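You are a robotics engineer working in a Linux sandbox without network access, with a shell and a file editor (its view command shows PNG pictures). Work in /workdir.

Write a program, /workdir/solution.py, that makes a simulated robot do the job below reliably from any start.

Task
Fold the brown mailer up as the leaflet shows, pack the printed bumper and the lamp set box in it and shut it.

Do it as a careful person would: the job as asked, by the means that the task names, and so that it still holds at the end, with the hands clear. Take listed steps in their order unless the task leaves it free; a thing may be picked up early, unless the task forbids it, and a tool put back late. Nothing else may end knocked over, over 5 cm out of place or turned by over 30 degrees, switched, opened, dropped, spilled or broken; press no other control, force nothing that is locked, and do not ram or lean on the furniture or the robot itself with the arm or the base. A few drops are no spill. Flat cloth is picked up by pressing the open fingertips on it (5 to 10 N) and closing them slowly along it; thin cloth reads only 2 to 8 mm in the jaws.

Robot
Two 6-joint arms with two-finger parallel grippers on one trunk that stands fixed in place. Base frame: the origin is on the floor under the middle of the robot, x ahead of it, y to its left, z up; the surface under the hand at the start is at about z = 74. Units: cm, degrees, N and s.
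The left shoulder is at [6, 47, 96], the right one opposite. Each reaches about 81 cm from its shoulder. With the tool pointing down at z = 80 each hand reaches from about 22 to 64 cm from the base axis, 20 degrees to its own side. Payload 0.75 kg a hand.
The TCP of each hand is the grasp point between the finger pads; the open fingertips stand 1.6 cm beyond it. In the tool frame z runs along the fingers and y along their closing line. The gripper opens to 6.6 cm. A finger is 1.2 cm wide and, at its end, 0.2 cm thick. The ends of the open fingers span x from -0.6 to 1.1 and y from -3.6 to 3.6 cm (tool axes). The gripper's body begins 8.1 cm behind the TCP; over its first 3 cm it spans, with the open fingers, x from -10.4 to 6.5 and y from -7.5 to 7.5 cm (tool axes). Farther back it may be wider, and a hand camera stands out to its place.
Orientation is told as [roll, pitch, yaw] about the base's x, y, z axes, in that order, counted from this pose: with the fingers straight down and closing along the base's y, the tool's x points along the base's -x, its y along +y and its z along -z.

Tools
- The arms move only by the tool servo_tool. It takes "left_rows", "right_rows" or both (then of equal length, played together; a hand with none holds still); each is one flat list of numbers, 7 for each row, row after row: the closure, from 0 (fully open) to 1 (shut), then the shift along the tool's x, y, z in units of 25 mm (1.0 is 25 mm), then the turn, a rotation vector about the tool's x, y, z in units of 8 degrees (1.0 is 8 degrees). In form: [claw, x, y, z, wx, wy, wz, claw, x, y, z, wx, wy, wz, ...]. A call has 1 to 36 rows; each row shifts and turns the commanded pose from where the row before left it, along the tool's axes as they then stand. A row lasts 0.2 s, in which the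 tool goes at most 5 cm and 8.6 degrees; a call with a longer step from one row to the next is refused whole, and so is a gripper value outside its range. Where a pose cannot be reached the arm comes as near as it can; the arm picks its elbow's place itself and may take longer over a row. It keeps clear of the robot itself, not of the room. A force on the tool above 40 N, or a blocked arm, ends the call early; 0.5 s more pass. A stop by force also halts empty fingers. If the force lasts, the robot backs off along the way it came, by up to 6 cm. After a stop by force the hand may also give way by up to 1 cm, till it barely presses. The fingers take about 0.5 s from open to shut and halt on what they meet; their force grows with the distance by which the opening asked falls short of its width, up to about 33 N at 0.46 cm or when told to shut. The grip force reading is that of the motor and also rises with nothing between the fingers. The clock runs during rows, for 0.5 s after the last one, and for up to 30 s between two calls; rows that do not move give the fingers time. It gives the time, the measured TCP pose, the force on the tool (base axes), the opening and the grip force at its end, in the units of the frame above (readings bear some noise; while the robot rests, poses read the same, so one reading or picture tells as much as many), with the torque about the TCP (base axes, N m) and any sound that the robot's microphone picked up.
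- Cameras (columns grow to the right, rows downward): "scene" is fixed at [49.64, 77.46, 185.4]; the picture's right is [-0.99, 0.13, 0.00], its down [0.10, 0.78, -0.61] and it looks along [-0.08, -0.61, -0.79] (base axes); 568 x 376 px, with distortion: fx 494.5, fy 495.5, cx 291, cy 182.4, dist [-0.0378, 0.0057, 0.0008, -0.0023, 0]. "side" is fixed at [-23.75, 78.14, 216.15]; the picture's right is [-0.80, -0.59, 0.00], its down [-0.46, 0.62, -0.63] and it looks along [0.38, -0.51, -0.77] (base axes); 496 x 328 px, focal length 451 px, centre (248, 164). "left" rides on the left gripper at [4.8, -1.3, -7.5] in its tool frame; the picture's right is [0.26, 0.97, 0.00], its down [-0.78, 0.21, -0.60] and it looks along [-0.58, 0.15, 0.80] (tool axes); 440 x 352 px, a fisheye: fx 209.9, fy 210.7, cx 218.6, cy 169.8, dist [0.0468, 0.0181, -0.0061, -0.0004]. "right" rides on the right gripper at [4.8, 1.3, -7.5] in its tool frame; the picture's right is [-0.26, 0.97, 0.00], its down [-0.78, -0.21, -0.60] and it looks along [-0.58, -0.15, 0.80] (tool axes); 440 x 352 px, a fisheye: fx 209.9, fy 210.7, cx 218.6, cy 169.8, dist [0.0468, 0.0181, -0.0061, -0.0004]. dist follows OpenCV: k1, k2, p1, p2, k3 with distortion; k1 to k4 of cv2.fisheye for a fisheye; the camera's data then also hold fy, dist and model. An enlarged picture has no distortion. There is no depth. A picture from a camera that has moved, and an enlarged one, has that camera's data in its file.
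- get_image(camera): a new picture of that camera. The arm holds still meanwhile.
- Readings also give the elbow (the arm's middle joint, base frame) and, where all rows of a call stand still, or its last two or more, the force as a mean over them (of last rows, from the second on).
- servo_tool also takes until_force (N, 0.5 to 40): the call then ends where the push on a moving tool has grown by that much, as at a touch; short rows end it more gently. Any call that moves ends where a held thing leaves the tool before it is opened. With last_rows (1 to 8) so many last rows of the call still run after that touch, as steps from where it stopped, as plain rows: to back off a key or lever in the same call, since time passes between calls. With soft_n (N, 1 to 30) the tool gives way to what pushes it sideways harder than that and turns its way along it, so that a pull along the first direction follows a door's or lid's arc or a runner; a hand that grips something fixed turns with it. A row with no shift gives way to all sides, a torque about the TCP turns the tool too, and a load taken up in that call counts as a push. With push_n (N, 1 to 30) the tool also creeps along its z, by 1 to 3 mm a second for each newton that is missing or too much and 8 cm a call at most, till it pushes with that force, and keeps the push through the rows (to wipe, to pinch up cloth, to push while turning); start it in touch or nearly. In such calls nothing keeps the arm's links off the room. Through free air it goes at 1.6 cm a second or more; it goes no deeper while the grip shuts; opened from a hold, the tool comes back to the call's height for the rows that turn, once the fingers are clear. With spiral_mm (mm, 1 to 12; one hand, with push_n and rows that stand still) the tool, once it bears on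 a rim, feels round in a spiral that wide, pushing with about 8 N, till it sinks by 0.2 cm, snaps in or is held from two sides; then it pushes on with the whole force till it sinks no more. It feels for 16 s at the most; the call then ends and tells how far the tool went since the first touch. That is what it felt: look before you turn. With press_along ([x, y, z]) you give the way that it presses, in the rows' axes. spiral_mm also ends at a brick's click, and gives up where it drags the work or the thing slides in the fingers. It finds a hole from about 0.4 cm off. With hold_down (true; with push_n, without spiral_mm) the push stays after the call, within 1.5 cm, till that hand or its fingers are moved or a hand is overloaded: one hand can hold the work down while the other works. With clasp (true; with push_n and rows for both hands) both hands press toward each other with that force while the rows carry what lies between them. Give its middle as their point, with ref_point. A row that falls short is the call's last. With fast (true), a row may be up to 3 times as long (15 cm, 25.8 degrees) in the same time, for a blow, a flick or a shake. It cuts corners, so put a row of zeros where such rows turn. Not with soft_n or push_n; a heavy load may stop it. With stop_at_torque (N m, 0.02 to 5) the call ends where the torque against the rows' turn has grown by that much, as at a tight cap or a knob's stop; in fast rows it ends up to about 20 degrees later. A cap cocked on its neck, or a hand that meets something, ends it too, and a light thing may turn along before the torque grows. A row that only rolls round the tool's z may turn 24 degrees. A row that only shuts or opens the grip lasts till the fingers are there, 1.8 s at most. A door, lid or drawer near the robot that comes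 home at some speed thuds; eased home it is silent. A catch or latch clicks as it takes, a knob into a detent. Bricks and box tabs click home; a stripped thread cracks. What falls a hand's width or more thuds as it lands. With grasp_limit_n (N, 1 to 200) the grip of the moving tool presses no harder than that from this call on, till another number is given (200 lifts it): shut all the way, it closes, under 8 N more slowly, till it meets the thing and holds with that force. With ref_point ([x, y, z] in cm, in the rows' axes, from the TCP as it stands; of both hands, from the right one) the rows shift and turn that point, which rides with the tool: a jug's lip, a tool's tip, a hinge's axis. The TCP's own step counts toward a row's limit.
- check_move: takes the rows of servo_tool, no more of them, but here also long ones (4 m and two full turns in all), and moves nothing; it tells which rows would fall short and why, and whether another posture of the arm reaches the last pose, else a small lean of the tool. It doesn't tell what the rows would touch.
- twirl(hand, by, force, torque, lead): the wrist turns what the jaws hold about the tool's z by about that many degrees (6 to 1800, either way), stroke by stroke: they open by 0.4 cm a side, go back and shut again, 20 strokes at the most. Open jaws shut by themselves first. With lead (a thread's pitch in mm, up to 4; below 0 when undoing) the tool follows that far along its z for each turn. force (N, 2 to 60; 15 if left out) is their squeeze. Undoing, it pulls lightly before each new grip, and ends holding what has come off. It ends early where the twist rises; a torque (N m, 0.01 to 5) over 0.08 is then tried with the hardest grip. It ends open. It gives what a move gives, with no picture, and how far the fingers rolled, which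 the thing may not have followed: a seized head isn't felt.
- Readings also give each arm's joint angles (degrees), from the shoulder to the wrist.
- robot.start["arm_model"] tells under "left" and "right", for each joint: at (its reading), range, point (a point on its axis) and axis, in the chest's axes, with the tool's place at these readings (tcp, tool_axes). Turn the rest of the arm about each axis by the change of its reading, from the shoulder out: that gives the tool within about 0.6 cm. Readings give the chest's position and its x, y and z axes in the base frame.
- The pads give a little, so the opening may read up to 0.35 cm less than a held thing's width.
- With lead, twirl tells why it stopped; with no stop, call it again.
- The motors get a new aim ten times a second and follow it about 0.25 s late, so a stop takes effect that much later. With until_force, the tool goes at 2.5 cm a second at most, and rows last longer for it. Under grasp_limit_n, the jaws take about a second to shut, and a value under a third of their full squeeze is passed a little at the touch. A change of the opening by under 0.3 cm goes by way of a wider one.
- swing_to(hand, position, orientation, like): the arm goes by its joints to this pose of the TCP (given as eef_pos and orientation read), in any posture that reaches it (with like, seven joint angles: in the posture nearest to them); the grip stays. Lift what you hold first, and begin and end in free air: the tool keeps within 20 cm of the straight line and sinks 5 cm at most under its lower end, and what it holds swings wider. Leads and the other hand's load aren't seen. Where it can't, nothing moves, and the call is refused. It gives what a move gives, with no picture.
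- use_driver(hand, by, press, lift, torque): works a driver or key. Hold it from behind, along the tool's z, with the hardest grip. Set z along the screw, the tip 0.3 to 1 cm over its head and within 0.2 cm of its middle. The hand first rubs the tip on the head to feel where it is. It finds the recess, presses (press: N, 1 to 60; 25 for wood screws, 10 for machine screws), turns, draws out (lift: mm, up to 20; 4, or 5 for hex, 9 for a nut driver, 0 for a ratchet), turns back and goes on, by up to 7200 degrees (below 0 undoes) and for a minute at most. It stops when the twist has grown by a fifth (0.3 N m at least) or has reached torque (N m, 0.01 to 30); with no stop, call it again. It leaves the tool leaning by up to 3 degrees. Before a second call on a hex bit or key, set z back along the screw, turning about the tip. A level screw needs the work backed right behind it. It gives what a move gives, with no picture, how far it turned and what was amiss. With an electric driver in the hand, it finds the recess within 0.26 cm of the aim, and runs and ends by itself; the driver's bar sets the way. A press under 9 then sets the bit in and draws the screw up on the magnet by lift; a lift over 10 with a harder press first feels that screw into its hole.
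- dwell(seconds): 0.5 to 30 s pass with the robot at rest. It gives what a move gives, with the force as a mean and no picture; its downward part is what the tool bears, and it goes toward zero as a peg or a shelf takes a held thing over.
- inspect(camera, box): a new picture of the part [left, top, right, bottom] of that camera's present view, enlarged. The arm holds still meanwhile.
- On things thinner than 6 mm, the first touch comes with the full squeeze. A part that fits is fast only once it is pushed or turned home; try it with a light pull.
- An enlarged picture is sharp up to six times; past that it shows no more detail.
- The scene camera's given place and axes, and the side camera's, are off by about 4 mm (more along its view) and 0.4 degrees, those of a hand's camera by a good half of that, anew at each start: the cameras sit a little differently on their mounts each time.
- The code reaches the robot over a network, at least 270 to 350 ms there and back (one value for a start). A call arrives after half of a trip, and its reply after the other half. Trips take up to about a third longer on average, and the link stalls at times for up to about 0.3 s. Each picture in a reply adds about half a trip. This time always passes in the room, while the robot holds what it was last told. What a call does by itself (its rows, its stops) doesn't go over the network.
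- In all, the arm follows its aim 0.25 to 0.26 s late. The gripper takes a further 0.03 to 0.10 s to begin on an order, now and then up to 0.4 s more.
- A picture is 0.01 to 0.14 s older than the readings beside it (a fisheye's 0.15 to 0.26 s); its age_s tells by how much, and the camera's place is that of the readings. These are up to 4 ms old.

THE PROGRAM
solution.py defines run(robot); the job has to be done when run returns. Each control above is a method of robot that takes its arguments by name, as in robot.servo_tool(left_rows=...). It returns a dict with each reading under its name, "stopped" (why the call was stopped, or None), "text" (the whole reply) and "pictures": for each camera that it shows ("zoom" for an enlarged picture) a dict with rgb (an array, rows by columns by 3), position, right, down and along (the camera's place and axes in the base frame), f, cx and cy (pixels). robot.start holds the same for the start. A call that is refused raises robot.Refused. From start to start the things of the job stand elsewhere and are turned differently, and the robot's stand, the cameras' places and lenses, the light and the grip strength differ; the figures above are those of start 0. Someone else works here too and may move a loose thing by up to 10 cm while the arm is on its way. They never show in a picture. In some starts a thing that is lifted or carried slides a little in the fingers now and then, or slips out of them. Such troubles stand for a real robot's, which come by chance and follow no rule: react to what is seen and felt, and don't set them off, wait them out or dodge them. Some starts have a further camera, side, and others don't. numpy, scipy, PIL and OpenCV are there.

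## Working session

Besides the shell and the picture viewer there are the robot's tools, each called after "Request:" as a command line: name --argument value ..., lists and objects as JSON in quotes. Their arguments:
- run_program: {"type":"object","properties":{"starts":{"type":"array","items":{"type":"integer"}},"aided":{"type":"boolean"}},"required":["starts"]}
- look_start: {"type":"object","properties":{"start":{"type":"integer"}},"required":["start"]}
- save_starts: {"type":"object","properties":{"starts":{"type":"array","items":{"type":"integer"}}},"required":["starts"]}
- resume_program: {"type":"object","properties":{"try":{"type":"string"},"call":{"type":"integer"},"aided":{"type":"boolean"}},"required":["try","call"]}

Start 0 reads:
clock: 0.0
left_eef_pos: [32.07, 15.11, 106.52]
left_orientation: [0.6, 0.5, -0.2]
left_contact_force: [0.2, -0.1, -0.1]
left_torque: [-0.04, -0.02, 0.02]
left_width: 6.59
left_grasp_force: 0.1
left_joint angles: [50.7, 10.9, 0.0, 75.0, 0.0, 94.9, 50.6]
left_elbow: [13.15, 38.12, 124.54]
right_eef_pos: [37.75, -17.99, 99.99]
right_orientation: [-0.5, 0.5, 0.1]
right_contact_force: [-0.3, -0.5, -0.1]
right_torque: [0.0, 0.01, 0.0]
right_width: 6.6
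right_grasp_force: 0.1
right_joint angles: [42.4, 14.9, 0.0, 81.8, 0.0, 84.0, 42.3]
right_elbow: [16.05, -37.68, 123.59]
chest position: [-0.02, 0.0, 95.99]
chest axes: [[1.0, -0.0004, 0.0], [0.0004, 1.0, 0.0], [0.0, 0.0, 1.0]]
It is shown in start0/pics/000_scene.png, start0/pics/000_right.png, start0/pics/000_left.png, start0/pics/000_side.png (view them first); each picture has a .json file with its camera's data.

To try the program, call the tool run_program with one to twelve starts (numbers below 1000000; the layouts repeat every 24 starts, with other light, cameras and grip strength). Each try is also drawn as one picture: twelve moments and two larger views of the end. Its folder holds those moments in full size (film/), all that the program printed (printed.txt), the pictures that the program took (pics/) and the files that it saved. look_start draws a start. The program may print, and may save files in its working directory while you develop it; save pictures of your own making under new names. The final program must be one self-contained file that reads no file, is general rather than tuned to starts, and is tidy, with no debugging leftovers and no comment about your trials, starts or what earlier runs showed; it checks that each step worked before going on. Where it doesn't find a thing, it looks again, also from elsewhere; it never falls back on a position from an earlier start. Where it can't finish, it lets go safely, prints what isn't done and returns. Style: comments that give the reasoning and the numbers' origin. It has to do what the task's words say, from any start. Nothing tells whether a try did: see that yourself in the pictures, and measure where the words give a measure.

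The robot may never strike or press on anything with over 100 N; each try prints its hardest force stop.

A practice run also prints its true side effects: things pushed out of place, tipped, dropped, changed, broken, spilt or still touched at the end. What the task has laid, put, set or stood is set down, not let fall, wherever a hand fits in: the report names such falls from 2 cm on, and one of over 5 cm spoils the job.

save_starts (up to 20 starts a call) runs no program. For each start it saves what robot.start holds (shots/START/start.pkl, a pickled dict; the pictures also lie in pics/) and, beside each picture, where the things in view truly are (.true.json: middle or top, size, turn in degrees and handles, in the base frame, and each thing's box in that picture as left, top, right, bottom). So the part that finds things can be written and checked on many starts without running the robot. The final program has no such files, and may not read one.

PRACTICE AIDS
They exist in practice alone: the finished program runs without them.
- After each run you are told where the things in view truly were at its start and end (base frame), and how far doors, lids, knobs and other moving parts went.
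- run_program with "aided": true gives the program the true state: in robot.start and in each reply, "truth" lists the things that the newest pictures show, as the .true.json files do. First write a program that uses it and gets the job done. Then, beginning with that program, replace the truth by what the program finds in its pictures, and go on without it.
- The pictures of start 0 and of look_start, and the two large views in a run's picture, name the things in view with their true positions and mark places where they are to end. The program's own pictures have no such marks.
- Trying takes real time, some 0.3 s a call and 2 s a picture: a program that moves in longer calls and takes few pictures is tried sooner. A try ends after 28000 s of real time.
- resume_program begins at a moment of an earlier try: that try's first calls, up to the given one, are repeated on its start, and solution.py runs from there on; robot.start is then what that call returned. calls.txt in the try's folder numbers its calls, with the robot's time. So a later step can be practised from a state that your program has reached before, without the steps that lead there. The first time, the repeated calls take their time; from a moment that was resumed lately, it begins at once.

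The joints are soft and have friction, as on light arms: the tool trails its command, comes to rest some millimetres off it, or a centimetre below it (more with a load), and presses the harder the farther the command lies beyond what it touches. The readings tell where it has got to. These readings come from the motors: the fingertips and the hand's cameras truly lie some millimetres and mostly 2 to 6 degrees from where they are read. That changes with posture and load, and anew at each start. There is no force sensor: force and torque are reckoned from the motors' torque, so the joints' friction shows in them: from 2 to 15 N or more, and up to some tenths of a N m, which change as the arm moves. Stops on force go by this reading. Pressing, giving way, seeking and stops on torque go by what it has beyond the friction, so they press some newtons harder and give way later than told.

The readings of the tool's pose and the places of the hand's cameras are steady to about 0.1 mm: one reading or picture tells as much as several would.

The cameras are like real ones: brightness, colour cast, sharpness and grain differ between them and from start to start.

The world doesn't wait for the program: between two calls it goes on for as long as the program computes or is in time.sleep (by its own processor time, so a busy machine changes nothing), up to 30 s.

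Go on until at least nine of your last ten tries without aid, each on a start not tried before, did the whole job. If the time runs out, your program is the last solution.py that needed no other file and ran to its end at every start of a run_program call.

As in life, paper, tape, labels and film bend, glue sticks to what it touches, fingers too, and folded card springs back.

```bash
cd /workdir; ls -laR . | head -60; cat start0/pics/*.json; nproc; free -g; python3 -V
```

```text
.:
total 16
drwxr-xr-x  4 agent agent 4096 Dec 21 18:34 .
drwxr-xr-x 22 root  root  4096 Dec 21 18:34 ..
drwxr-xr-x  2 agent agent 4096 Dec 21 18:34 pics
drwxr-xr-x  3 agent agent 4096 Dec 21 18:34 start0

./pics:
total 8
drwxr-xr-x 2 agent agent 4096 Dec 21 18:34 .
drwxr-xr-x 4 agent agent 4096 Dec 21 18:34 ..

./start0:
total 12
drwxr-xr-x 3 agent agent 4096 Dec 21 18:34 .
drwxr-xr-x 4 agent agent 4096 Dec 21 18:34 ..
drwxr-xr-x 2 agent agent 4096 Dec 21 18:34 pics

./start0/pics:
total 1012
drwxr-xr-x 2 agent agent   4096 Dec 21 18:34 .
drwxr-xr-x 3 agent agent   4096 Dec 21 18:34 ..
-rw-r--r-- 1 agent agent    272 Jan  1  1970 000_left.json
-rw-r--r-- 1 agent agent 231610 Jan  1  1970 000_left.png
-rw-r--r-- 1 agent agent    274 Jan  1  1970 000_right.json
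-rw-r--r-- 1 agent agent 231012 Jan  1  1970 000_right.png
-rw-r--r-- 1 agent agent    274 Jan  1  1970 000_scene.json
-rw-r--r-- 1 agent agent 295057 Jan  1  1970 000_scene.png
-rw-r--r-- 1 agent agent    197 Jan  1  1970 000_side.json
-rw-r--r-- 1 agent agent 245238 Jan  1  1970 000_side.png
{"position": [27.35, 13.82, 114.0], "right": [-0.2531, 0.9673, 0.0126], "down": [0.7813, 0.1967, 0.5923], "along": [0.5705, 0.1598, -0.8056], "f": 209.9, "cx": 218.6, "cy": 169.8, "fy": 210.7, "dist": [0.0468, 0.0181, -0.0061, -0.0004], "model": "fisheye", "age_s": 0.167}{"position": [33.04, -16.72, 107.52], "right": [0.2551, 0.9669, -0.0103], "down": [0.7807, -0.1997, 0.592], "along": [0.5704, -0.159, -0.8059], "f": 209.9, "cx": 218.6, "cy": 169.8, "fy": 210.7, "dist": [0.0468, 0.0181, -0.0061, -0.0004], "model": "fisheye", "age_s": 0.188}{"position": [49.64, 77.46, 185.4], "right": [-0.9917, 0.1285, 0.0], "down": [0.1017, 0.7846, -0.6115], "along": [-0.0786, -0.6065, -0.7912], "f": 494.5, "cx": 291.0, "cy": 182.4, "fy": 495.5, "dist": [-0.0378, 0.0057, 0.0008, -0.0023, 0], "model": "radial", "age_s": 0.027}{"position": [-23.75, 78.14, 216.15], "right": [-0.8044, -0.594, 0.0], "down": [-0.4602, 0.6232, -0.6324], "along": [0.3757, -0.5087, -0.7746], "f": 450.6, "cx": 248.0, "cy": 164.0, "age_s": 0.028}2
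               total        used        free      shared  buff/cache   available
Mem:               3           0           3           0           0           3
Swap:              0           0           0
Python 3.13.15
```

View /workdir/start0/pics/000_scene.png

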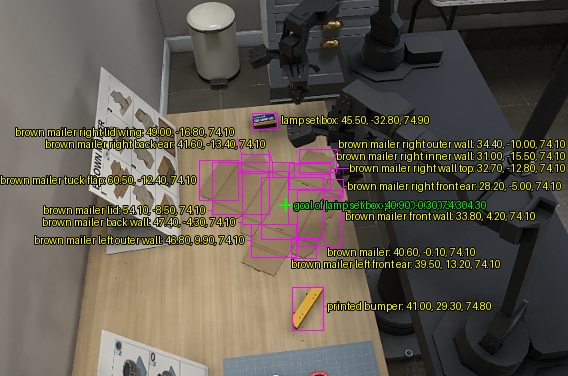

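View /workdir/start0/pics/000_right.png

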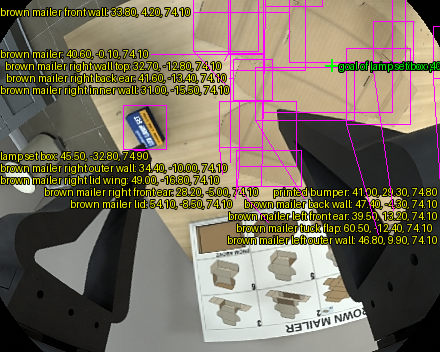

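View /workdir/start0/pics/000_left.png

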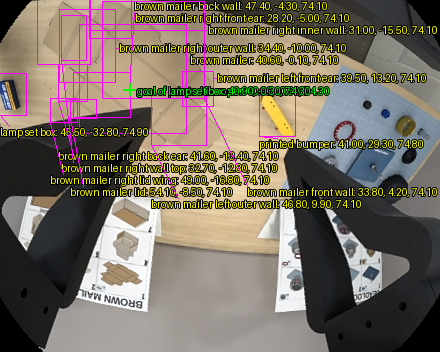

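View /workdir/start0/pics/000_side.png

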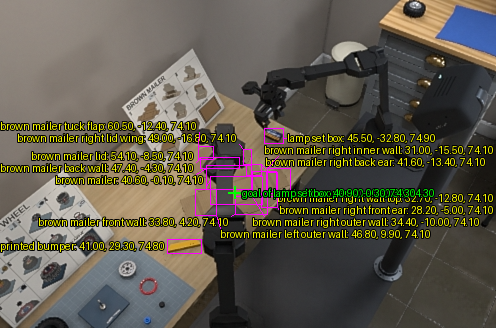

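Request:
save_starts --starts '[0,1,2,3,4,5,6,7,8,9,10,11,12,13,14,15,16,17,18,19]'

```text
shots/0: start.pkl, pics/000_scene.true.json, pics/000_right.true.json, pics/000_left.true.json, pics/000_side.true.json
shots/1: start.pkl, pics/000_scene.true.json, pics/000_right.true.json, pics/000_left.true.json, pics/000_side.true.json
shots/2: start.pkl, pics/000_scene.true.json, pics/000_right.true.json, pics/000_left.true.json, pics/000_side.true.json
shots/3: start.pkl, pics/000_scene.true.json, pics/000_right.true.json, pics/000_left.true.json, pics/000_side.true.json
shots/4: start.pkl, pics/000_scene.true.json, pics/000_right.true.json, pics/000_left.true.json, pics/000_side.true.json
shots/5: start.pkl, pics/000_scene.true.json, pics/000_right.true.json, pics/000_left.true.json, pics/000_side.true.json
shots/6: start.pkl, pics/000_scene.true.json, pics/000_right.true.json, pics/000_left.true.json, pics/000_side.true.json
shots/7: start.pkl, pics/000_scene.true.json, pics/000_right.true.json, pics/000_left.true.json, pics/000_side.true.json
shots/8: start.pkl, pics/000_scene.true.json, pics/000_right.true.json, pics/000_left.true.json, pics/000_side.true.json
shots/9: start.pkl, pics/000_scene.true.json, pics/000_right.true.json, pics/000_left.true.json, pics/000_side.true.json
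shots/10: start.pkl, pics/000_scene.true.json, pics/000_right.true.json, pics/000_left.true.json, pics/000_side.true.json
shots/11: start.pkl, pics/000_scene.true.json, pics/000_right.true.json, pics/000_left.true.json, pics/000_side.true.json
shots/12: start.pkl, pics/000_scene.true.json, pics/000_right.true.json, pics/000_left.true.json, pics/000_side.true.json
shots/13: start.pkl, pics/000_scene.true.json, pics/000_right.true.json, pics/000_left.true.json, pics/000_side.true.json
shots/14: start.pkl, pics/000_scene.true.json, pics/000_right.true.json, pics/000_left.true.json, pics/000_side.true.json
shots/15: start.pkl, pics/000_scene.true.json, pics/000_right.true.json, pics/000_left.true.json, pics/000_side.true.json
shots/16: start.pkl, pics/000_scene.true.json, pics/000_right.true.json, pics/000_left.true.json, pics/000_side.true.json
shots/17: start.pkl, pics/000_scene.true.json, pics/000_right.true.json, pics/000_left.true.json, pics/000_side.true.json
shots/18: start.pkl, pics/000_scene.true.json, pics/000_right.true.json, pics/000_left.true.json, pics/000_side.true.json
shots/19: start.pkl, pics/000_scene.true.json, pics/000_right.true.json, pics/000_left.true.json, pics/000_side.true.json
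```

Request:
save_starts --starts '[20,21,22,23,24,25,26,27,28,29,30,31,32,33,34,35,36,37,38,39]'

```text
shots/20: start.pkl, pics/000_scene.true.json, pics/000_right.true.json, pics/000_left.true.json, pics/000_side.true.json
shots/21: start.pkl, pics/000_scene.true.json, pics/000_right.true.json, pics/000_left.true.json, pics/000_side.true.json
shots/22: start.pkl, pics/000_scene.true.json, pics/000_right.true.json, pics/000_left.true.json, pics/000_side.true.json
shots/23: start.pkl, pics/000_scene.true.json, pics/000_right.true.json, pics/000_left.true.json, pics/000_side.true.json
shots/24: start.pkl, pics/000_scene.true.json, pics/000_right.true.json, pics/000_left.true.json, pics/000_side.true.json
shots/25: start.pkl, pics/000_scene.true.json, pics/000_right.true.json, pics/000_left.true.json, pics/000_side.true.json
shots/26: start.pkl, pics/000_scene.true.json, pics/000_right.true.json, pics/000_left.true.json, pics/000_side.true.json
shots/27: start.pkl, pics/000_scene.true.json, pics/000_right.true.json, pics/000_left.true.json, pics/000_side.true.json
shots/28: start.pkl, pics/000_scene.true.json, pics/000_right.true.json, pics/000_left.true.json, pics/000_side.true.json
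shots/29: start.pkl, pics/000_scene.true.json, pics/000_right.true.json, pics/000_left.true.json, pics/000_side.true.json
shots/30: start.pkl, pics/000_scene.true.json, pics/000_right.true.json, pics/000_left.true.json, pics/000_side.true.json
shots/31: start.pkl, pics/000_scene.true.json, pics/000_right.true.json, pics/000_left.true.json, pics/000_side.true.json
shots/32: start.pkl, pics/000_scene.true.json, pics/000_right.true.json, pics/000_left.true.json, pics/000_side.true.json
shots/33: start.pkl, pics/000_scene.true.json, pics/000_right.true.json, pics/000_left.true.json, pics/000_side.true.json
shots/34: start.pkl, pics/000_scene.true.json, pics/000_right.true.json, pics/000_left.true.json, pics/000_side.true.json
shots/35: start.pkl, pics/000_scene.true.json, pics/000_right.true.json, pics/000_left.true.json, pics/000_side.true.json
shots/36: start.pkl, pics/000_scene.true.json, pics/000_right.true.json, pics/000_left.true.json, pics/000_side.true.json
shots/37: start.pkl, pics/000_scene.true.json, pics/000_right.true.json, pics/000_left.true.json, pics/000_side.true.json
shots/38: start.pkl, pics/000_scene.true.json, pics/000_right.true.json, pics/000_left.true.json, pics/000_side.true.json
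shots/39: start.pkl, pics/000_scene.true.json, pics/000_right.true.json, pics/000_left.true.json, pics/000_side.true.json
```

```bash
cd /workdir; ls -R shots/0; python3 -c "
import json
for c in ['scene','left']:
    d=json.load(open(f'shots/0/pics/000_{c}.true.json'))
    print(type(d))
    for x in (d if isinstance(d,list) else d.items()): print(x)
"
python3 -c "
import pickle
d=pickle.load(open('shots/0/start.pkl','rb'))
for k,v in d.items():
    if k=='pictures': print({c:{kk:(vv if kk!='rgb' else vv.shape) for kk,vv in p.items()} for c,p in v.items()})
    else: print(k,v)
"; pip list 2>/dev/null
```

```text
shots/0:
pics
start.pkl

shots/0/pics:
000_left.json
000_left.png
000_left.true.json
000_right.json
000_right.png
000_right.true.json
000_scene.json
000_scene.png
000_scene.true.json
000_side.json
000_side.png
000_side.true.json
<class 'dict'>
('time_s', 0.0)
('things', [{'name': 'brown mailer', 'centre': [40.6, -0.1, 74.1], 'size': [17.6, 10.3, 0.3], 'yaw': -122.0, 'tilt': 0, 'foot_top_z': [74.0, 74.3], 'box': [261, 177, 323, 239]}, {'name': 'printed bumper', 'centre': [41.0, 29.3, 74.8], 'size': [11.6, 2.4, 1.7], 'yaw': 50.0, 'tilt': 0, 'foot_top_z': [74.0, 75.7], 'box': [292, 287, 323, 330]}, {'name': 'brown mailer inside', 'top': [40.9, -0.3, 74.3], 'size': [13.2, 7.6], 'yaw': -122.0}, {'name': 'lamp set box', 'centre': [45.5, -32.8, 74.9], 'size': [7.0, 4.2, 1.8], 'yaw': -176.0, 'tilt': 0, 'foot_top_z': [74.0, 75.8], 'box': [252, 113, 277, 129]}, {'name': 'brown mailer right back ear', 'centre': [41.6, -13.4, 74.1], 'handles': [[40.4, -14.6, 74.1]], 'moves': 'turns', 'axis': [-0.85, 0.53, 0.0], 'pivot': [43.0, -11.6, 74.1], 'now': 0.0, 'shut_open': [90.0, 0.0], 'box': [272, 162, 294, 177]}, {'name': 'brown mailer right wall top', 'centre': [32.7, -12.8,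 74.1], 'moves': 'turns', 'axis': [-0.85, 0.53, 0.0], 'pivot': [32.9, -12.5, 74.1], 'now': -0.0, 'shut_open': [90.0, 0.0], 'box': [299, 162, 330, 174]}, {'name': 'brown mailer right inner wall', 'centre': [31.0, -15.5, 74.1], 'handles': [[29.9, -17.2, 74.1]], 'moves': 'turns', 'axis': [-0.85, 0.53, 0.0], 'pivot': [32.5, -13.1, 74.1], 'now': -0.0, 'shut_open': [90.0, 0.0], 'box': [299, 149, 336, 172]}, {'name': 'brown mailer right outer wall', 'centre': [34.4, -10.0, 74.1], 'moves': 'turns', 'axis': [-0.85, 0.53, 0.0], 'pivot': [35.9, -7.6, 74.1], 'now': -0.0, 'shut_open': [90.0, 0.0], 'box': [289, 163, 330, 189]}, {'name': 'brown mailer right lid wing', 'centre': [49.0, -16.8, 74.1], 'handles': [[48.8, -19.0, 74.1]], 'moves': 'turns', 'axis': [-0.85, 0.53, 0.0], 'pivot': [49.9, -14.9, 74.1], 'now': 0.0, 'shut_open': [90.0, 0.0], 'box': [241, 154, 269, 173]}, {'name': 'brown mailer right front ear', 'centre': [28.2, -5.0, 74.1], 'handles': [[27.6, -6.7, 74.1]], 'moves': 'turns', 'axis': [-0.85, 0.53, 0.0], 'pivot': [29.2, -3.0, 74.1], 'now': -0.0, 'shut_open': [90.0, 0.0], 'box': [323, 179, 343, 197]}, {'name': 'brown mailer back wall', 'centre': [47.4, -4.3, 74.1], 'moves': 'turns', 'axis': [-0.53, -0.85, 0.0], 'pivot': [44.9, -2.8, 74.1], 'now': -0.0, 'shut_open': [90.0, 0.0], 'box': [242, 171, 288, 224]}, {'name': 'brown mailer lid', 'centre': [54.1, -8.5, 74.1], 'moves': 'turns', 'axis': [-0.53, -0.85, 0.0], 'pivot': [49.9, -5.8, 74.1], 'now': -0.0, 'shut_open': [90.0, 0.0], 'box': [212, 162, 269, 214]}, {'name': 'brown mailer left front ear', 'centre': [39.5, 13.2, 74.1], 'handles': [[40.7, 14.5, 74.1]], 'moves': 'turns', 'axis': [0.85, -0.53, 0.0], 'pivot': [38.1, 11.4, 74.1], 'now': -0.0, 'shut_open': [90.0, 0.0], 'box': [291, 238, 316, 258]}, {'name': 'brown mailer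 front wall', 'centre': [33.8, 4.2, 74.1], 'moves': 'turns', 'axis': [0.53, 0.85, 0.0], 'pivot': [36.2, 2.7, 74.1], 'now': 0.0, 'shut_open': [90.0, 0.0], 'box': [297, 190, 341, 246]}, {'name': 'brown mailer tuck flap', 'centre': [60.5, -12.4, 74.1], 'handles': [[62.0, -13.4, 74.1]], 'moves': 'turns', 'axis': [-0.53, -0.85, 0.0], 'pivot': [58.3, -11.1, 74.1], 'now': -0.0, 'shut_open': [90.0, 0.0], 'box': [199, 160, 238, 200]}, {'name': 'brown mailer left outer wall', 'centre': [46.8, 9.9, 74.1], 'moves': 'turns', 'axis': [0.85, -0.53, 0.0], 'pivot': [45.2, 7.4, 74.1], 'now': -0.0, 'shut_open': [90.0, 0.0], 'box': [251, 224, 296, 257]}])
<class 'dict'>
('time_s', 0.0)
('things', [{'name': 'brown mailer', 'centre': [40.6, -0.1, 74.1], 'size': [17.6, 10.3, 0.3], 'yaw': -122.0, 'tilt': 0, 'foot_top_z': [74.0, 74.3], 'box': [79, 24, 186, 133]}, {'name': 'printed bumper', 'centre': [41.0, 29.3, 74.8], 'size': [11.6, 2.4, 1.7], 'yaw': 50.0, 'tilt': 0, 'foot_top_z': [74.0, 75.7], 'box': [259, 88, 295, 136]}, {'name': 'brown mailer inside', 'top': [40.9, -0.3, 74.3], 'size': [13.2, 7.6], 'yaw': -122.0}, {'name': 'lamp set box', 'centre': [45.5, -32.8, 74.9], 'size': [7.0, 4.2, 1.8], 'yaw': -176.0, 'tilt': 0, 'foot_top_z': [74.0, 75.8], 'box': [-8, 73, 26, 115]}, {'name': 'brown mailer right back ear', 'centre': [41.6, -13.4, 74.1], 'handles': [[40.4, -14.6, 74.1]], 'moves': 'turns', 'axis': [-0.85, 0.53, 0.0], 'pivot': [43.0, -11.6, 74.1], 'now': 0.0, 'shut_open': [90.0, 0.0], 'box': [58, 64, 87, 101]}, {'name': 'brown mailer right wall top', 'centre': [32.7, -12.8, 74.1], 'moves': 'turns', 'axis': [-0.85, 0.53, 0.0], 'pivot': [32.9, -12.5, 74.1], 'now': -0.0, 'shut_open': [90.0, 0.0], 'box': [61, 15, 86, 60]}, {'name': 'brown mailer right inner wall', 'centre': [31.0, -15.5, 74.1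], 'handles': [[29.9, -17.2, 74.1]], 'moves': 'turns', 'axis': [-0.85, 0.53, 0.0], 'pivot': [32.5, -13.1, 74.1], 'now': -0.0, 'shut_open': [90.0, 0.0], 'box': [37, -7, 90, 64]}, {'name': 'brown mailer right outer wall', 'centre': [34.4, -10.0, 74.1], 'moves': 'turns', 'axis': [-0.85, 0.53, 0.0], 'pivot': [35.9, -7.6, 74.1], 'now': -0.0, 'shut_open': [90.0, 0.0], 'box': [59, 9, 115, 82]}, {'name': 'brown mailer right lid wing', 'centre': [49.0, -16.8, 74.1], 'handles': [[48.8, -19.0, 74.1]], 'moves': 'turns', 'axis': [-0.85, 0.53, 0.0], 'pivot': [49.9, -14.9, 74.1], 'now': 0.0, 'shut_open': [90.0, 0.0], 'box': [50, 98, 77, 122]}, {'name': 'brown mailer right front ear', 'centre': [28.2, -5.0, 74.1], 'handles': [[27.6, -6.7, 74.1]], 'moves': 'turns', 'axis': [-0.85, 0.53, 0.0], 'pivot': [29.2, -3.0, 74.1], 'now': -0.0, 'shut_open': [90.0, 0.0], 'box': [89, -4, 131, 38]}, {'name': 'brown mailer back wall', 'centre': [47.4, -4.3, 74.1], 'moves': 'turns', 'axis': [-0.53, -0.85, 0.0], 'pivot': [44.9, -2.8, 74.1], 'now': -0.0, 'shut_open': [90.0, 0.0], 'box': [73, 72, 130, 117]}, {'name': 'brown mailer lid', 'centre': [54.1, -8.5, 74.1], 'moves': 'turns', 'axis': [-0.53, -0.85, 0.0], 'pivot': [49.9, -5.8, 74.1], 'now': -0.0, 'shut_open': [90.0, 0.0], 'box': [70, 99, 96, 118]}, {'name': 'brown mailer left front ear', 'centre': [39.5, 13.2, 74.1], 'handles': [[40.7, 14.5, 74.1]], 'moves': 'turns', 'axis': [0.85, -0.53, 0.0], 'pivot': [38.1, 11.4, 74.1], 'now': -0.0, 'shut_open': [90.0, 0.0], 'box': [182, 71, 213, 106]}, {'name': 'brown mailer front wall', 'centre': [33.8, 4.2, 74.1], 'moves': 'turns', 'axis': [0.53, 0.85, 0.0], 'pivot': [36.2, 2.7, 74.1], 'now': 0.0, 'shut_open': [90.0, 0.0], 'box': [102, 1, 204, 98]}, {'name': 'brown mailer tuck flap', 'centre': [60.5, -12.4, 74.1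], 'handles': [[62.0, -13.4, 74.1]], 'moves': 'turns', 'axis': [-0.53, -0.85, 0.0], 'pivot': [58.3, -11.1, 74.1], 'now': -0.0, 'shut_open': [90.0, 0.0]}, {'name': 'brown mailer left outer wall', 'centre': [46.8, 9.9, 74.1], 'moves': 'turns', 'axis': [0.85, -0.53, 0.0], 'pivot': [45.2, 7.4, 74.1], 'now': -0.0, 'shut_open': [90.0, 0.0], 'box': [151, 92, 206, 145]}])
stopped None
text clock: 0.0
left_eef_pos: [32.07, 15.11, 106.52]
left_orientation: [0.6, 0.5, -0.2]
left_contact_force: [0.2, -0.1, -0.1]
left_torque: [-0.04, -0.02, 0.02]
left_width: 6.59
left_grasp_force: 0.1
left_joint angles: [50.7, 10.9, 0.0, 75.0, 0.0, 94.9, 50.6]
left_elbow: [13.15, 38.12, 124.54]
right_eef_pos: [37.75, -17.99, 99.99]
right_orientation: [-0.5, 0.5, 0.1]
right_contact_force: [-0.3, -0.5, -0.1]
right_torque: [0.0, 0.01, 0.0]
right_width: 6.6
right_grasp_force: 0.1
right_joint angles: [42.4, 14.9, 0.0, 81.8, 0.0, 84.0, 42.3]
right_elbow: [16.05, -37.68, 123.59]
chest position: [-0.02, 0.0, 95.99]
chest axes: [[1.0, -0.0004, 0.0], [0.0004, 1.0, 0.0], [0.0, 0.0, 1.0]]
clock 0.0
left_eef_pos [32.07, 15.11, 106.52]
left_orientation [0.6, 0.5, -0.2]
left_contact_force [0.2, -0.1, -0.1]
left_torque [-0.04, -0.02, 0.02]
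left_width 6.59
left_grasp_force 0.1
left_joint angles [50.7, 10.9, 0.0, 75.0, 0.0, 94.9, 50.6]
left_elbow [13.15, 38.12, 124.54]
right_eef_pos [37.75, -17.99, 99.99]
right_orientation [-0.5, 0.5, 0.1]
right_contact_force [-0.3, -0.5, -0.1]
right_torque [0.0, 0.01, 0.0]
right_width 6.6
right_grasp_force 0.1
right_joint angles [42.4, 14.9, 0.0, 81.8, 0.0, 84.0, 42.3]
right_elbow [16.05, -37.68, 123.59]
chest position [-0.02, 0.0, 95.99]
chest axes [[1.0, -0.0004, 0.0], [0.0004, 1.0, 0.0], [0.0, 0.0, 1.0]]
{'scene': {'position': array([ 49.64,  77.46, 185.4 ]), 'right': array([-0.9917,  0.1285,  0.    ]), 'down': array([ 0.1017,  0.7846, -0.6115]), 'along': array([-0.0786, -0.6065, -0.7912]), 'f': 494.5, 'cx': 291.0, 'cy': 182.4, 'fy': 495.5, 'dist': array([-0.0378,  0.0057,  0.0008, -0.0023,  0.    ]), 'model': 'radial', 'age_s': 0.027, 'rgb': (376, 568, 3)}, 'right': {'position': array([ 33.04, -16.72, 107.52]), 'right': array([ 0.2551,  0.9669, -0.0103]), 'down': array([ 0.7807, -0.1997,  0.592 ]), 'along': array([ 0.5704, -0.159 , -0.8059]), 'f': 209.9, 'cx': 218.6, 'cy': 169.8, 'fy': 210.7, 'dist': array([ 0.0468,  0.0181, -0.0061, -0.0004]), 'model': 'fisheye', 'age_s': 0.188, 'rgb': (352, 440, 3)}, 'left': {'position': array([ 27.35,  13.82, 114.  ]), 'right': array([-0.2531,  0.9673,  0.0126]), 'down': array([0.7813, 0.1967, 0.5923]), 'along': array([ 0.5705,  0.1598, -0.8056]), 'f': 209.9, 'cx': 218.6, 'cy': 169.8, 'fy': 210.7, 'dist': array([ 0.0468,  0.0181, -0.0061, -0.0004]), 'model': 'fisheye', 'age_s': 0.167, 'rgb': (352, 440, 3)}, 'side': {'position': array([-23.75,  78.14, 216.15]), 'right': array([-0.8044, -0.594 ,  0.    ]), 'down': array([-0.4602,  0.6232, -0.6324]), 'along': array([ 0.3757, -0.5087, -0.7746]), 'f': 450.6, 'cx': 248.0, 'cy': 164.0, 'age_s':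 0.028, 'rgb': (328, 496, 3)}}
arm_model {'left': {'at': [50.75, 10.9, 0.0, 74.99, 0.02, 94.91, 50.57], 'range': [[-175.0, 175.0], [-104.0, 70.0], [0.0, 0.0], [2.0, 178.0], [-175.0, 175.0], [-105.0, 126.0], [-175.0, 175.0]], 'point': [[6.0, 47.0, -4.8], [6.0, 47.0, 0.0], [6.0, 47.0, 0.0], [13.29, 38.08, 28.33], [25.91, 22.63, 29.76], [32.22, 14.91, 30.48], [32.13, 15.02, 20.01]], 'axis': [[0.0, 0.0, -1.0], [0.7744, 0.6327, 0.0], [0.0, 0.0, 0.0], [0.7744, 0.6327, 0.0], [-0.6311, 0.7724, -0.0716], [0.7744, 0.6327, -0.0004], [0.0092, -0.0107, 0.9999]], 'slides': [False, False, False, False, False, False, False], 'tcp': [32.05, 15.12, 10.51], 'tool_axes': [[-1.0, 0.0023, 0.0085], [0.0024, 0.9999, 0.0107], [-0.0084, 0.0107, -0.9999]]}, 'right': {'at': [42.44, 14.86, 0.0, 81.82, -0.02, 84.03, 42.32], 'range': [[-175.0, 175.0], [-104.0, 70.0], [0.0, 0.0], [2.0, 178.0], [-175.0, 175.0], [-105.0, 126.0], [-175.0, 175.0]], 'point': [[6.0, -47.0, -4.81], [6.0, -47.0, 0.0], [6.0, -47.0, 0.0], [15.92, -37.93, 27.47], [30.58, -24.52, 25.15], [37.91, -17.82, 23.98], [37.82, -17.91, 13.51]], 'axis': [[0.0, 0.0, 1.0], [-0.6748, 0.738, 0.0], [0.0, 0.0, 0.0], [-0.6748, 0.738, 0.0], [0.733, 0.6703, -0.1162], [-0.6749, 0.7379, -0.0003], [-0.0089, -0.0085, -0.9999]], 'slides': [False, False, False, False, False, False, False], 'tcp': [37.74, -17.99, 4.01], 'tool_axes': [[-1.0, -0.0014, 0.0081], [-0.0014, 1.0, -0.0085], [-0.0081, -0.0085, -0.9999]]}}
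```

```bash
cd /workdir; cat > /tmp/m.py <<'E'
import pickle,cv2,numpy as np,json
ims=[]
for s in range(24):
    d=pickle.load(open(f'shots/{s}/start.pkl','rb'))
    im=d['pictures']['scene']['rgb'][:,:,::-1].copy()
    cv2.putText(im,str(s),(5,25),0,0.8,(0,0,255),2)
    ims.append(cv2.resize(im,(568,376)))
    T={}
    for c in d['pictures']:
        for t in json.load(open(f'shots/{s}/pics/000_{c}.true.json'))['things']: T[t['name']]=t
    print(s,list(d['pictures']),d['pictures']['scene']['position'],d['pictures']['scene']['rgb'].shape, d['chest position'],d['left_eef_pos'],d['right_eef_pos'])
    for n,t in T.items():
        if 'moves' not in t: print('    ',n,t.get('centre',t.get('top')),t['size'],t['yaw'])
for k in range(2):
    cv2.imwrite(f'/tmp/sc{k}.png',np.vstack([np.hstack(ims[12*k+3*i:12*k+3*i+3]) for i in range(4)]))
E
python3 /tmp/m.py
```

```text
0 ['scene', 'right', 'left', 'side'] [ 49.64  77.46 185.4 ] (376, 568, 3) [-0.02, 0.0, 95.99] [32.07, 15.11, 106.52] [37.75, -17.99, 99.99]
     brown mailer [40.6, -0.1, 74.1] [17.6, 10.3, 0.3] -122.0
     printed bumper [41.0, 29.3, 74.8] [11.6, 2.4, 1.7] 50.0
     brown mailer inside [40.9, -0.3, 74.3] [13.2, 7.6] -122.0
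     lamp set box [45.5, -32.8, 74.9] [7.0, 4.2, 1.8] -176.0
1 ['scene', 'right', 'left', 'side'] [-45.09 -76.07 215.82] (376, 568, 3) [-0.01, 0.01, 96.02] [34.85, 6.11, 99.42] [41.32, -29.59, 104.32]
     brown mailer [35.4, -9.5, 74.1] [17.6, 10.3, 0.3] -71.0
     printed bumper [38.8, 18.7, 74.8] [11.6, 2.4, 1.7] -49.0
     brown mailer inside [35.8, -9.4, 74.3] [13.2, 7.6] -71.0
     lamp set box [40.6, -42.3, 74.9] [7.0, 4.2, 1.8] -35.0
2 ['scene', 'right', 'left', 'side'] [ 62.23  52.32 159.59] (376, 568, 3) [-0.01, 0.01, 96.0] [34.04, 9.83, 100.72] [36.81, -19.79, 97.4]
     brown mailer [38.2, -2.9, 74.1] [17.6, 10.3, 0.3] -58.0
     printed bumper [42.0, 29.7, 74.8] [11.6, 2.4, 1.7] -71.0
     brown mailer inside [38.5, -2.7, 74.3] [13.2, 7.6] -58.0
     lamp set box [54.5, -30.9, 74.9] [7.0, 4.2, 1.8] -32.0
3 ['scene', 'right', 'left', 'side'] [ 35.26  74.44 146.82] (376, 568, 3) [-0.0, 0.0, 96.0] [32.73, 13.63, 105.28] [33.43, -11.77, 104.89]
     brown mailer [38.5, 1.7, 74.1] [17.6, 10.3, 0.3] -55.0
     printed bumper [32.6, 30.7, 74.8] [11.6, 2.4, 1.7] 170.0
     brown mailer inside [38.8, 1.9, 74.3] [13.2, 7.6] -55.0
     lamp set box [45.3, -28.2, 74.9] [7.0, 4.2, 1.8] 13.0
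4 ['scene', 'right', 'left', 'side'] [-18.91 -68.46 184.92] (376, 568, 3) [-0.01, 0.01, 96.0] [32.64, 13.83, 106.0] [38.85, -15.51, 98.08]
     brown mailer [38.9, 5.5, 74.1] [17.6, 10.3, 0.3] -26.0
     printed bumper [23.0, 27.3, 74.8] [11.6, 2.4, 1.7] -154.0
     brown mailer inside [39.0, 5.8, 74.3] [13.2, 7.6] -26.0
     lamp set box [37.7, -29.6, 74.9] [7.0, 4.2, 1.8] 47.0
5 ['scene', 'right', 'left', 'side'] [ 12.45 -96.21 156.7 ] (376, 568, 3) [-0.0, -0.0, 96.02] [34.35, 8.44, 98.51] [37.4, -18.53, 96.98]
     brown mailer [37.4, -5.8, 74.1] [17.6, 10.3, 0.3] -104.0
     printed bumper [51.5, 25.8, 74.8] [11.6, 2.4, 1.7] -1.0
     brown mailer inside [37.8, -5.9, 74.3] [13.2, 7.6] -104.0
     lamp set box [46.0, -27.3, 74.9] [7.0, 4.2, 1.8] -160.0
6 ['scene', 'right', 'left', 'side'] [ -1.28 -43.03 155.95] (376, 568, 3) [0.02, 0.0, 96.0] [31.94, 15.32, 102.97] [33.13, -12.47, 102.34]
     brown mailer [37.9, 1.3, 74.1] [17.6, 10.3, 0.3] -96.0
     printed bumper [34.1, 37.4, 74.8] [11.6, 2.4, 1.7] 142.0
     brown mailer inside [38.3, 1.2, 74.3] [13.2, 7.6] -96.0
     lamp set box [33.4, -26.6, 74.9] [7.0, 4.2, 1.8] -78.0
7 ['scene', 'right', 'left', 'side'] [ 19.6   73.27 140.54] (376, 568, 3) [0.0, -0.01, 96.0] [32.0, 15.23, 104.33] [32.01, -15.13, 106.93]
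     brown mailer [35.4, 0.2, 74.1] [17.6, 10.3, 0.3] -77.0
     printed bumper [50.4, 33.4, 74.8] [11.6, 2.4, 1.7] 136.0
     brown mailer inside [35.8, 0.2, 74.3] [13.2, 7.6] -77.0
     lamp set box [35.5, -34.4, 74.9] [7.0, 4.2, 1.8] -30.0
8 ['scene', 'right', 'left', 'side'] [ 32.27 -73.79 141.92] (376, 568, 3) [-0.01, 0.0, 96.0] [38.23, 16.98, 99.19] [32.98, -12.85, 100.08]
     brown mailer [32.1, 0.4, 74.1] [17.6, 10.3, 0.3] -82.0
     printed bumper [38.3, 27.6, 74.8] [11.6, 2.4, 1.7] -68.0
     brown mailer inside [32.4, 0.4, 74.3] [13.2, 7.6] -82.0
     lamp set box [27.7, -26.8, 74.9] [7.0, 4.2, 1.8] -139.0
9 ['scene', 'right', 'left', 'side'] [ 49.38  62.99 147.48] (376, 568, 3) [0.0, 0.01, 96.01] [28.87, 2.65, 104.39] [44.12, -31.75, 100.61]
     brown mailer [37.9, -11.2, 74.1] [17.6, 10.3, 0.3] -86.0
     printed bumper [49.3, 27.1, 74.8] [11.6, 2.4, 1.7] 28.0
     brown mailer inside [38.3, -11.2, 74.3] [13.2, 7.6] -86.0
     lamp set box [38.9, -43.6, 74.9] [7.0, 4.2, 1.8] 179.0
10 ['scene', 'right', 'left', 'side'] [ -9.89  64.13 170.13] (376, 568, 3) [-0.01, -0.0, 96.01] [33.2, 71.32, 106.04] [33.5, -11.49, 103.38]
     brown mailer [31.7, 1.8, 74.1] [17.6, 10.3, 0.3] -117.0
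     printed bumper [53.8, 19.4, 74.8] [11.6, 2.4, 1.7] -78.0
     brown mailer inside [32.0, 1.6, 74.3] [13.2, 7.6] -117.0
     lamp set box [34.3, -28.1, 74.9] [7.0, 4.2, 1.8] -163.0
     brass weight ring [28.0, 69.5, 75.3] [5.1, 5.1, 2.6] -90.0
     back rim half [35.5, 80.5, 74.8] [5.6, 5.6, 1.5] -70.0
     wheel stand [41.5, 66.5, 77.6] [12.4, 11.0, 7.3] -90.0
     axle nut [27.5, 61.0, 74.8] [2.0, 2.0, 1.7] -90.0
11 ['scene', 'right', 'left', 'side'] [ 16.99 -63.02 148.92] (376, 568, 3) [0.0, 0.01, 96.0] [39.03, 14.9, 94.64] [33.1, -12.61, 104.99]
     brown mailer [32.3, 1.4, 74.1] [17.6, 10.3, 0.3] -124.0
     printed bumper [27.7, 26.2, 74.8] [11.6, 2.4, 1.7] 129.0
     brown mailer inside [32.6, 1.2, 74.3] [13.2, 7.6] -124.0
     lamp set box [44.2, -27.2, 74.9] [7.0, 4.2, 1.8] -113.0
12 ['scene', 'right', 'left', 'side'] [ 28.97  59.22 145.56] (376, 568, 3) [0.01, -0.01, 95.98] [34.59, 7.39, 98.35] [37.26, -18.93, 99.73]
     brown mailer [34.9, -3.2, 74.1] [17.6, 10.3, 0.3] -111.0
     printed bumper [41.5, 21.8, 74.8] [11.6, 2.4, 1.7] 5.0
     brown mailer inside [35.3, -3.3, 74.3] [13.2, 7.6] -111.0
     lamp set box [31.8, -30.3, 74.9] [7.0, 4.2, 1.8] -34.0
13 ['scene', 'right', 'left', 'side'] [ 11.4   74.01 131.53] (376, 568, 3) [0.01, -0.01, 96.0] [26.65, 11.53, 107.16] [27.7, -8.61, 106.67]
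     brown mailer [32.1, 2.6, 74.1] [17.6, 10.3, 0.3] -110.0
     printed bumper [33.8, 30.9, 74.8] [11.6, 2.4, 1.7] 129.0
     brown mailer inside [32.5, 2.5, 74.3] [13.2, 7.6] -110.0
     lamp set box [36.5, -24.6, 74.9] [7.0, 4.2, 1.8] 167.0
14 ['scene', 'right', 'left', 'side'] [ 25.7   45.33 150.25] (376, 568, 3) [-0.01, 0.02, 96.0] [34.58, 7.74, 99.42] [40.3, -39.95, 102.4]
     brown mailer [35.6, -12.5, 74.1] [17.6, 10.3, 0.3] -100.0
     printed bumper [40.7, 13.5, 74.8] [11.6, 2.4, 1.7] 171.0
     brown mailer inside [36.0, -12.6, 74.3] [13.2, 7.6] -100.0
     lamp set box [53.9, -33.5, 74.9] [7.0, 4.2, 1.8] 38.0
15 ['scene', 'right', 'left', 'side'] [-14.94  63.9  177.16] (376, 568, 3) [-0.01, -0.01, 95.99] [41.88, 28.51, 100.87] [34.2, -9.15, 101.59]
     brown mailer [43.9, 8.3, 74.1] [17.6, 10.3, 0.3] 124.0
     printed bumper [50.9, 31.4, 74.8] [11.6, 2.4, 1.7] 151.0
     brown mailer inside [43.6, 8.0, 74.3] [13.2, 7.6] 124.0
     lamp set box [43.5, -33.7, 74.9] [7.0, 4.2, 1.8] 157.0
     beadlock ring [40.5, 42.5, 74.3] [5.8, 5.8, 0.7] -90.0
     front rim half [50.0, 42.5, 75.3] [5.6, 5.6, 2.5] -75.0
     centre cap [32.5, 44.5, 74.5] [1.9, 1.9, 1.1] -90.0
16 ['scene', 'right', 'left', 'side'] [  7.55 -40.89 158.13] (376, 568, 3) [0.0, -0.01, 96.02] [34.28, 8.69, 97.7] [38.69, -21.69, 102.67]
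     brown mailer [35.7, -4.7, 74.1] [17.6, 10.3, 0.3] -77.0
     printed bumper [40.4, 25.1, 74.8] [11.6, 2.4, 1.7] 143.0
     brown mailer inside [36.1, -4.6, 74.3] [13.2, 7.6] -77.0
     lamp set box [45.6, -32.2, 74.9] [7.0, 4.2, 1.8] -17.0
17 ['scene', 'right', 'left', 'side'] [-44.07  79.19 201.54] (376, 568, 3) [0.01, -0.02, 96.01] [40.49, 19.27, 96.73] [36.64, -20.2, 102.35]
     brown mailer [34.3, -2.3, 74.1] [17.6, 10.3, 0.3] -84.0
     printed bumper [43.9, 26.1, 74.8] [11.6, 2.4, 1.7] 50.0
     brown mailer inside [34.7, -2.2, 74.3] [13.2, 7.6] -84.0
     lamp set box [49.0, -30.9, 74.9] [7.0, 4.2, 1.8] -170.0
18 ['scene', 'right', 'left', 'side'] [-42.61 -86.91 198.72] (376, 568, 3) [0.0, -0.0, 95.99] [38.24, 16.93, 97.16] [39.84, -12.48, 96.69]
     brown mailer [37.1, 3.1, 74.1] [17.6, 10.3, 0.3] -72.0
     printed bumper [35.9, 35.3, 74.8] [11.6, 2.4, 1.7] -14.0
     brown mailer inside [37.5, 3.2, 74.3] [13.2, 7.6] -72.0
     lamp set box [36.4, -25.1, 74.9] [7.0, 4.2, 1.8] -59.0
19 ['scene', 'right', 'left', 'side'] [ 34.04 -43.18 162.33] (376, 568, 3) [0.02, 0.02, 96.0] [33.87, 24.59, 107.76] [34.57, -7.53, 98.23]
     brown mailer [46.2, 12.6, 74.1] [17.6, 10.3, 0.3] -176.0
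     printed bumper [43.4, 37.0, 74.8] [11.6, 2.4, 1.7] 115.0
     brown mailer inside [46.2, 12.2, 74.3] [13.2, 7.6] -176.0
     lamp set box [57.8, -23.7, 74.9] [7.0, 4.2, 1.8] -38.0
20 ['scene', 'right', 'left', 'side'] [ 24.44  73.54 134.95] (376, 568, 3) [0.01, 0.01, 95.99] [32.14, 14.95, 103.87] [41.69, -24.63, 100.52]
     brown mailer [31.3, -2.0, 74.1] [17.6, 10.3, 0.3] -71.0
     printed bumper [24.5, 24.6, 74.8] [11.6, 2.4, 1.7] -27.0
     brown mailer inside [31.7, -1.9, 74.3] [13.2, 7.6] -71.0
     lamp set box [27.0, -28.6, 74.9] [7.0, 4.2, 1.8] 114.0
21 ['scene', 'right', 'left', 'side'] [-37.53 -83.89 205.21] (376, 568, 3) [0.01, 0.02, 95.99] [39.6, 28.03, 106.27] [28.2, -6.73, 103.03]
     brown mailer [34.4, 7.7, 74.1] [17.6, 10.3, 0.3] -93.0
     printed bumper [42.8, 48.3, 74.8] [11.6, 2.4, 1.7] 20.0
     brown mailer inside [34.8, 7.7, 74.3] [13.2, 7.6] -93.0
     lamp set box [38.8, -25.7, 74.9] [7.0, 4.2, 1.8] -124.0
22 ['scene', 'right', 'left', 'side'] [ 15.49 -70.74 136.05] (376, 568, 3) [-0.0, -0.02, 95.98] [34.33, 8.61, 98.66] [31.2, -16.62, 105.27]
     brown mailer [36.4, -5.0, 74.1] [17.6, 10.3, 0.3] -85.0
     printed bumper [44.6, 24.8, 74.8] [11.6, 2.4, 1.7] -161.0
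     brown mailer inside [36.8, -5.0, 74.3] [13.2, 7.6] -85.0
     lamp set box [45.7, -35.9, 74.9] [7.0, 4.2, 1.8] 173.0
23 ['scene', 'right', 'left', 'side'] [ -21.27 -129.26  173.1 ] (376, 568, 3) [0.01, -0.02, 96.0] [39.63, 22.25, 100.59] [32.39, -14.3, 100.51]
     brown mailer [34.7, 4.3, 74.1] [17.6, 10.3, 0.3] 166.0
     printed bumper [30.8, 33.9, 74.8] [11.6, 2.4, 1.7] -56.0
     brown mailer inside [34.6, 3.9, 74.3] [13.2, 7.6] 166.0
     lamp set box [34.0, -32.3, 74.9] [7.0, 4.2, 1.8] 17.0
```

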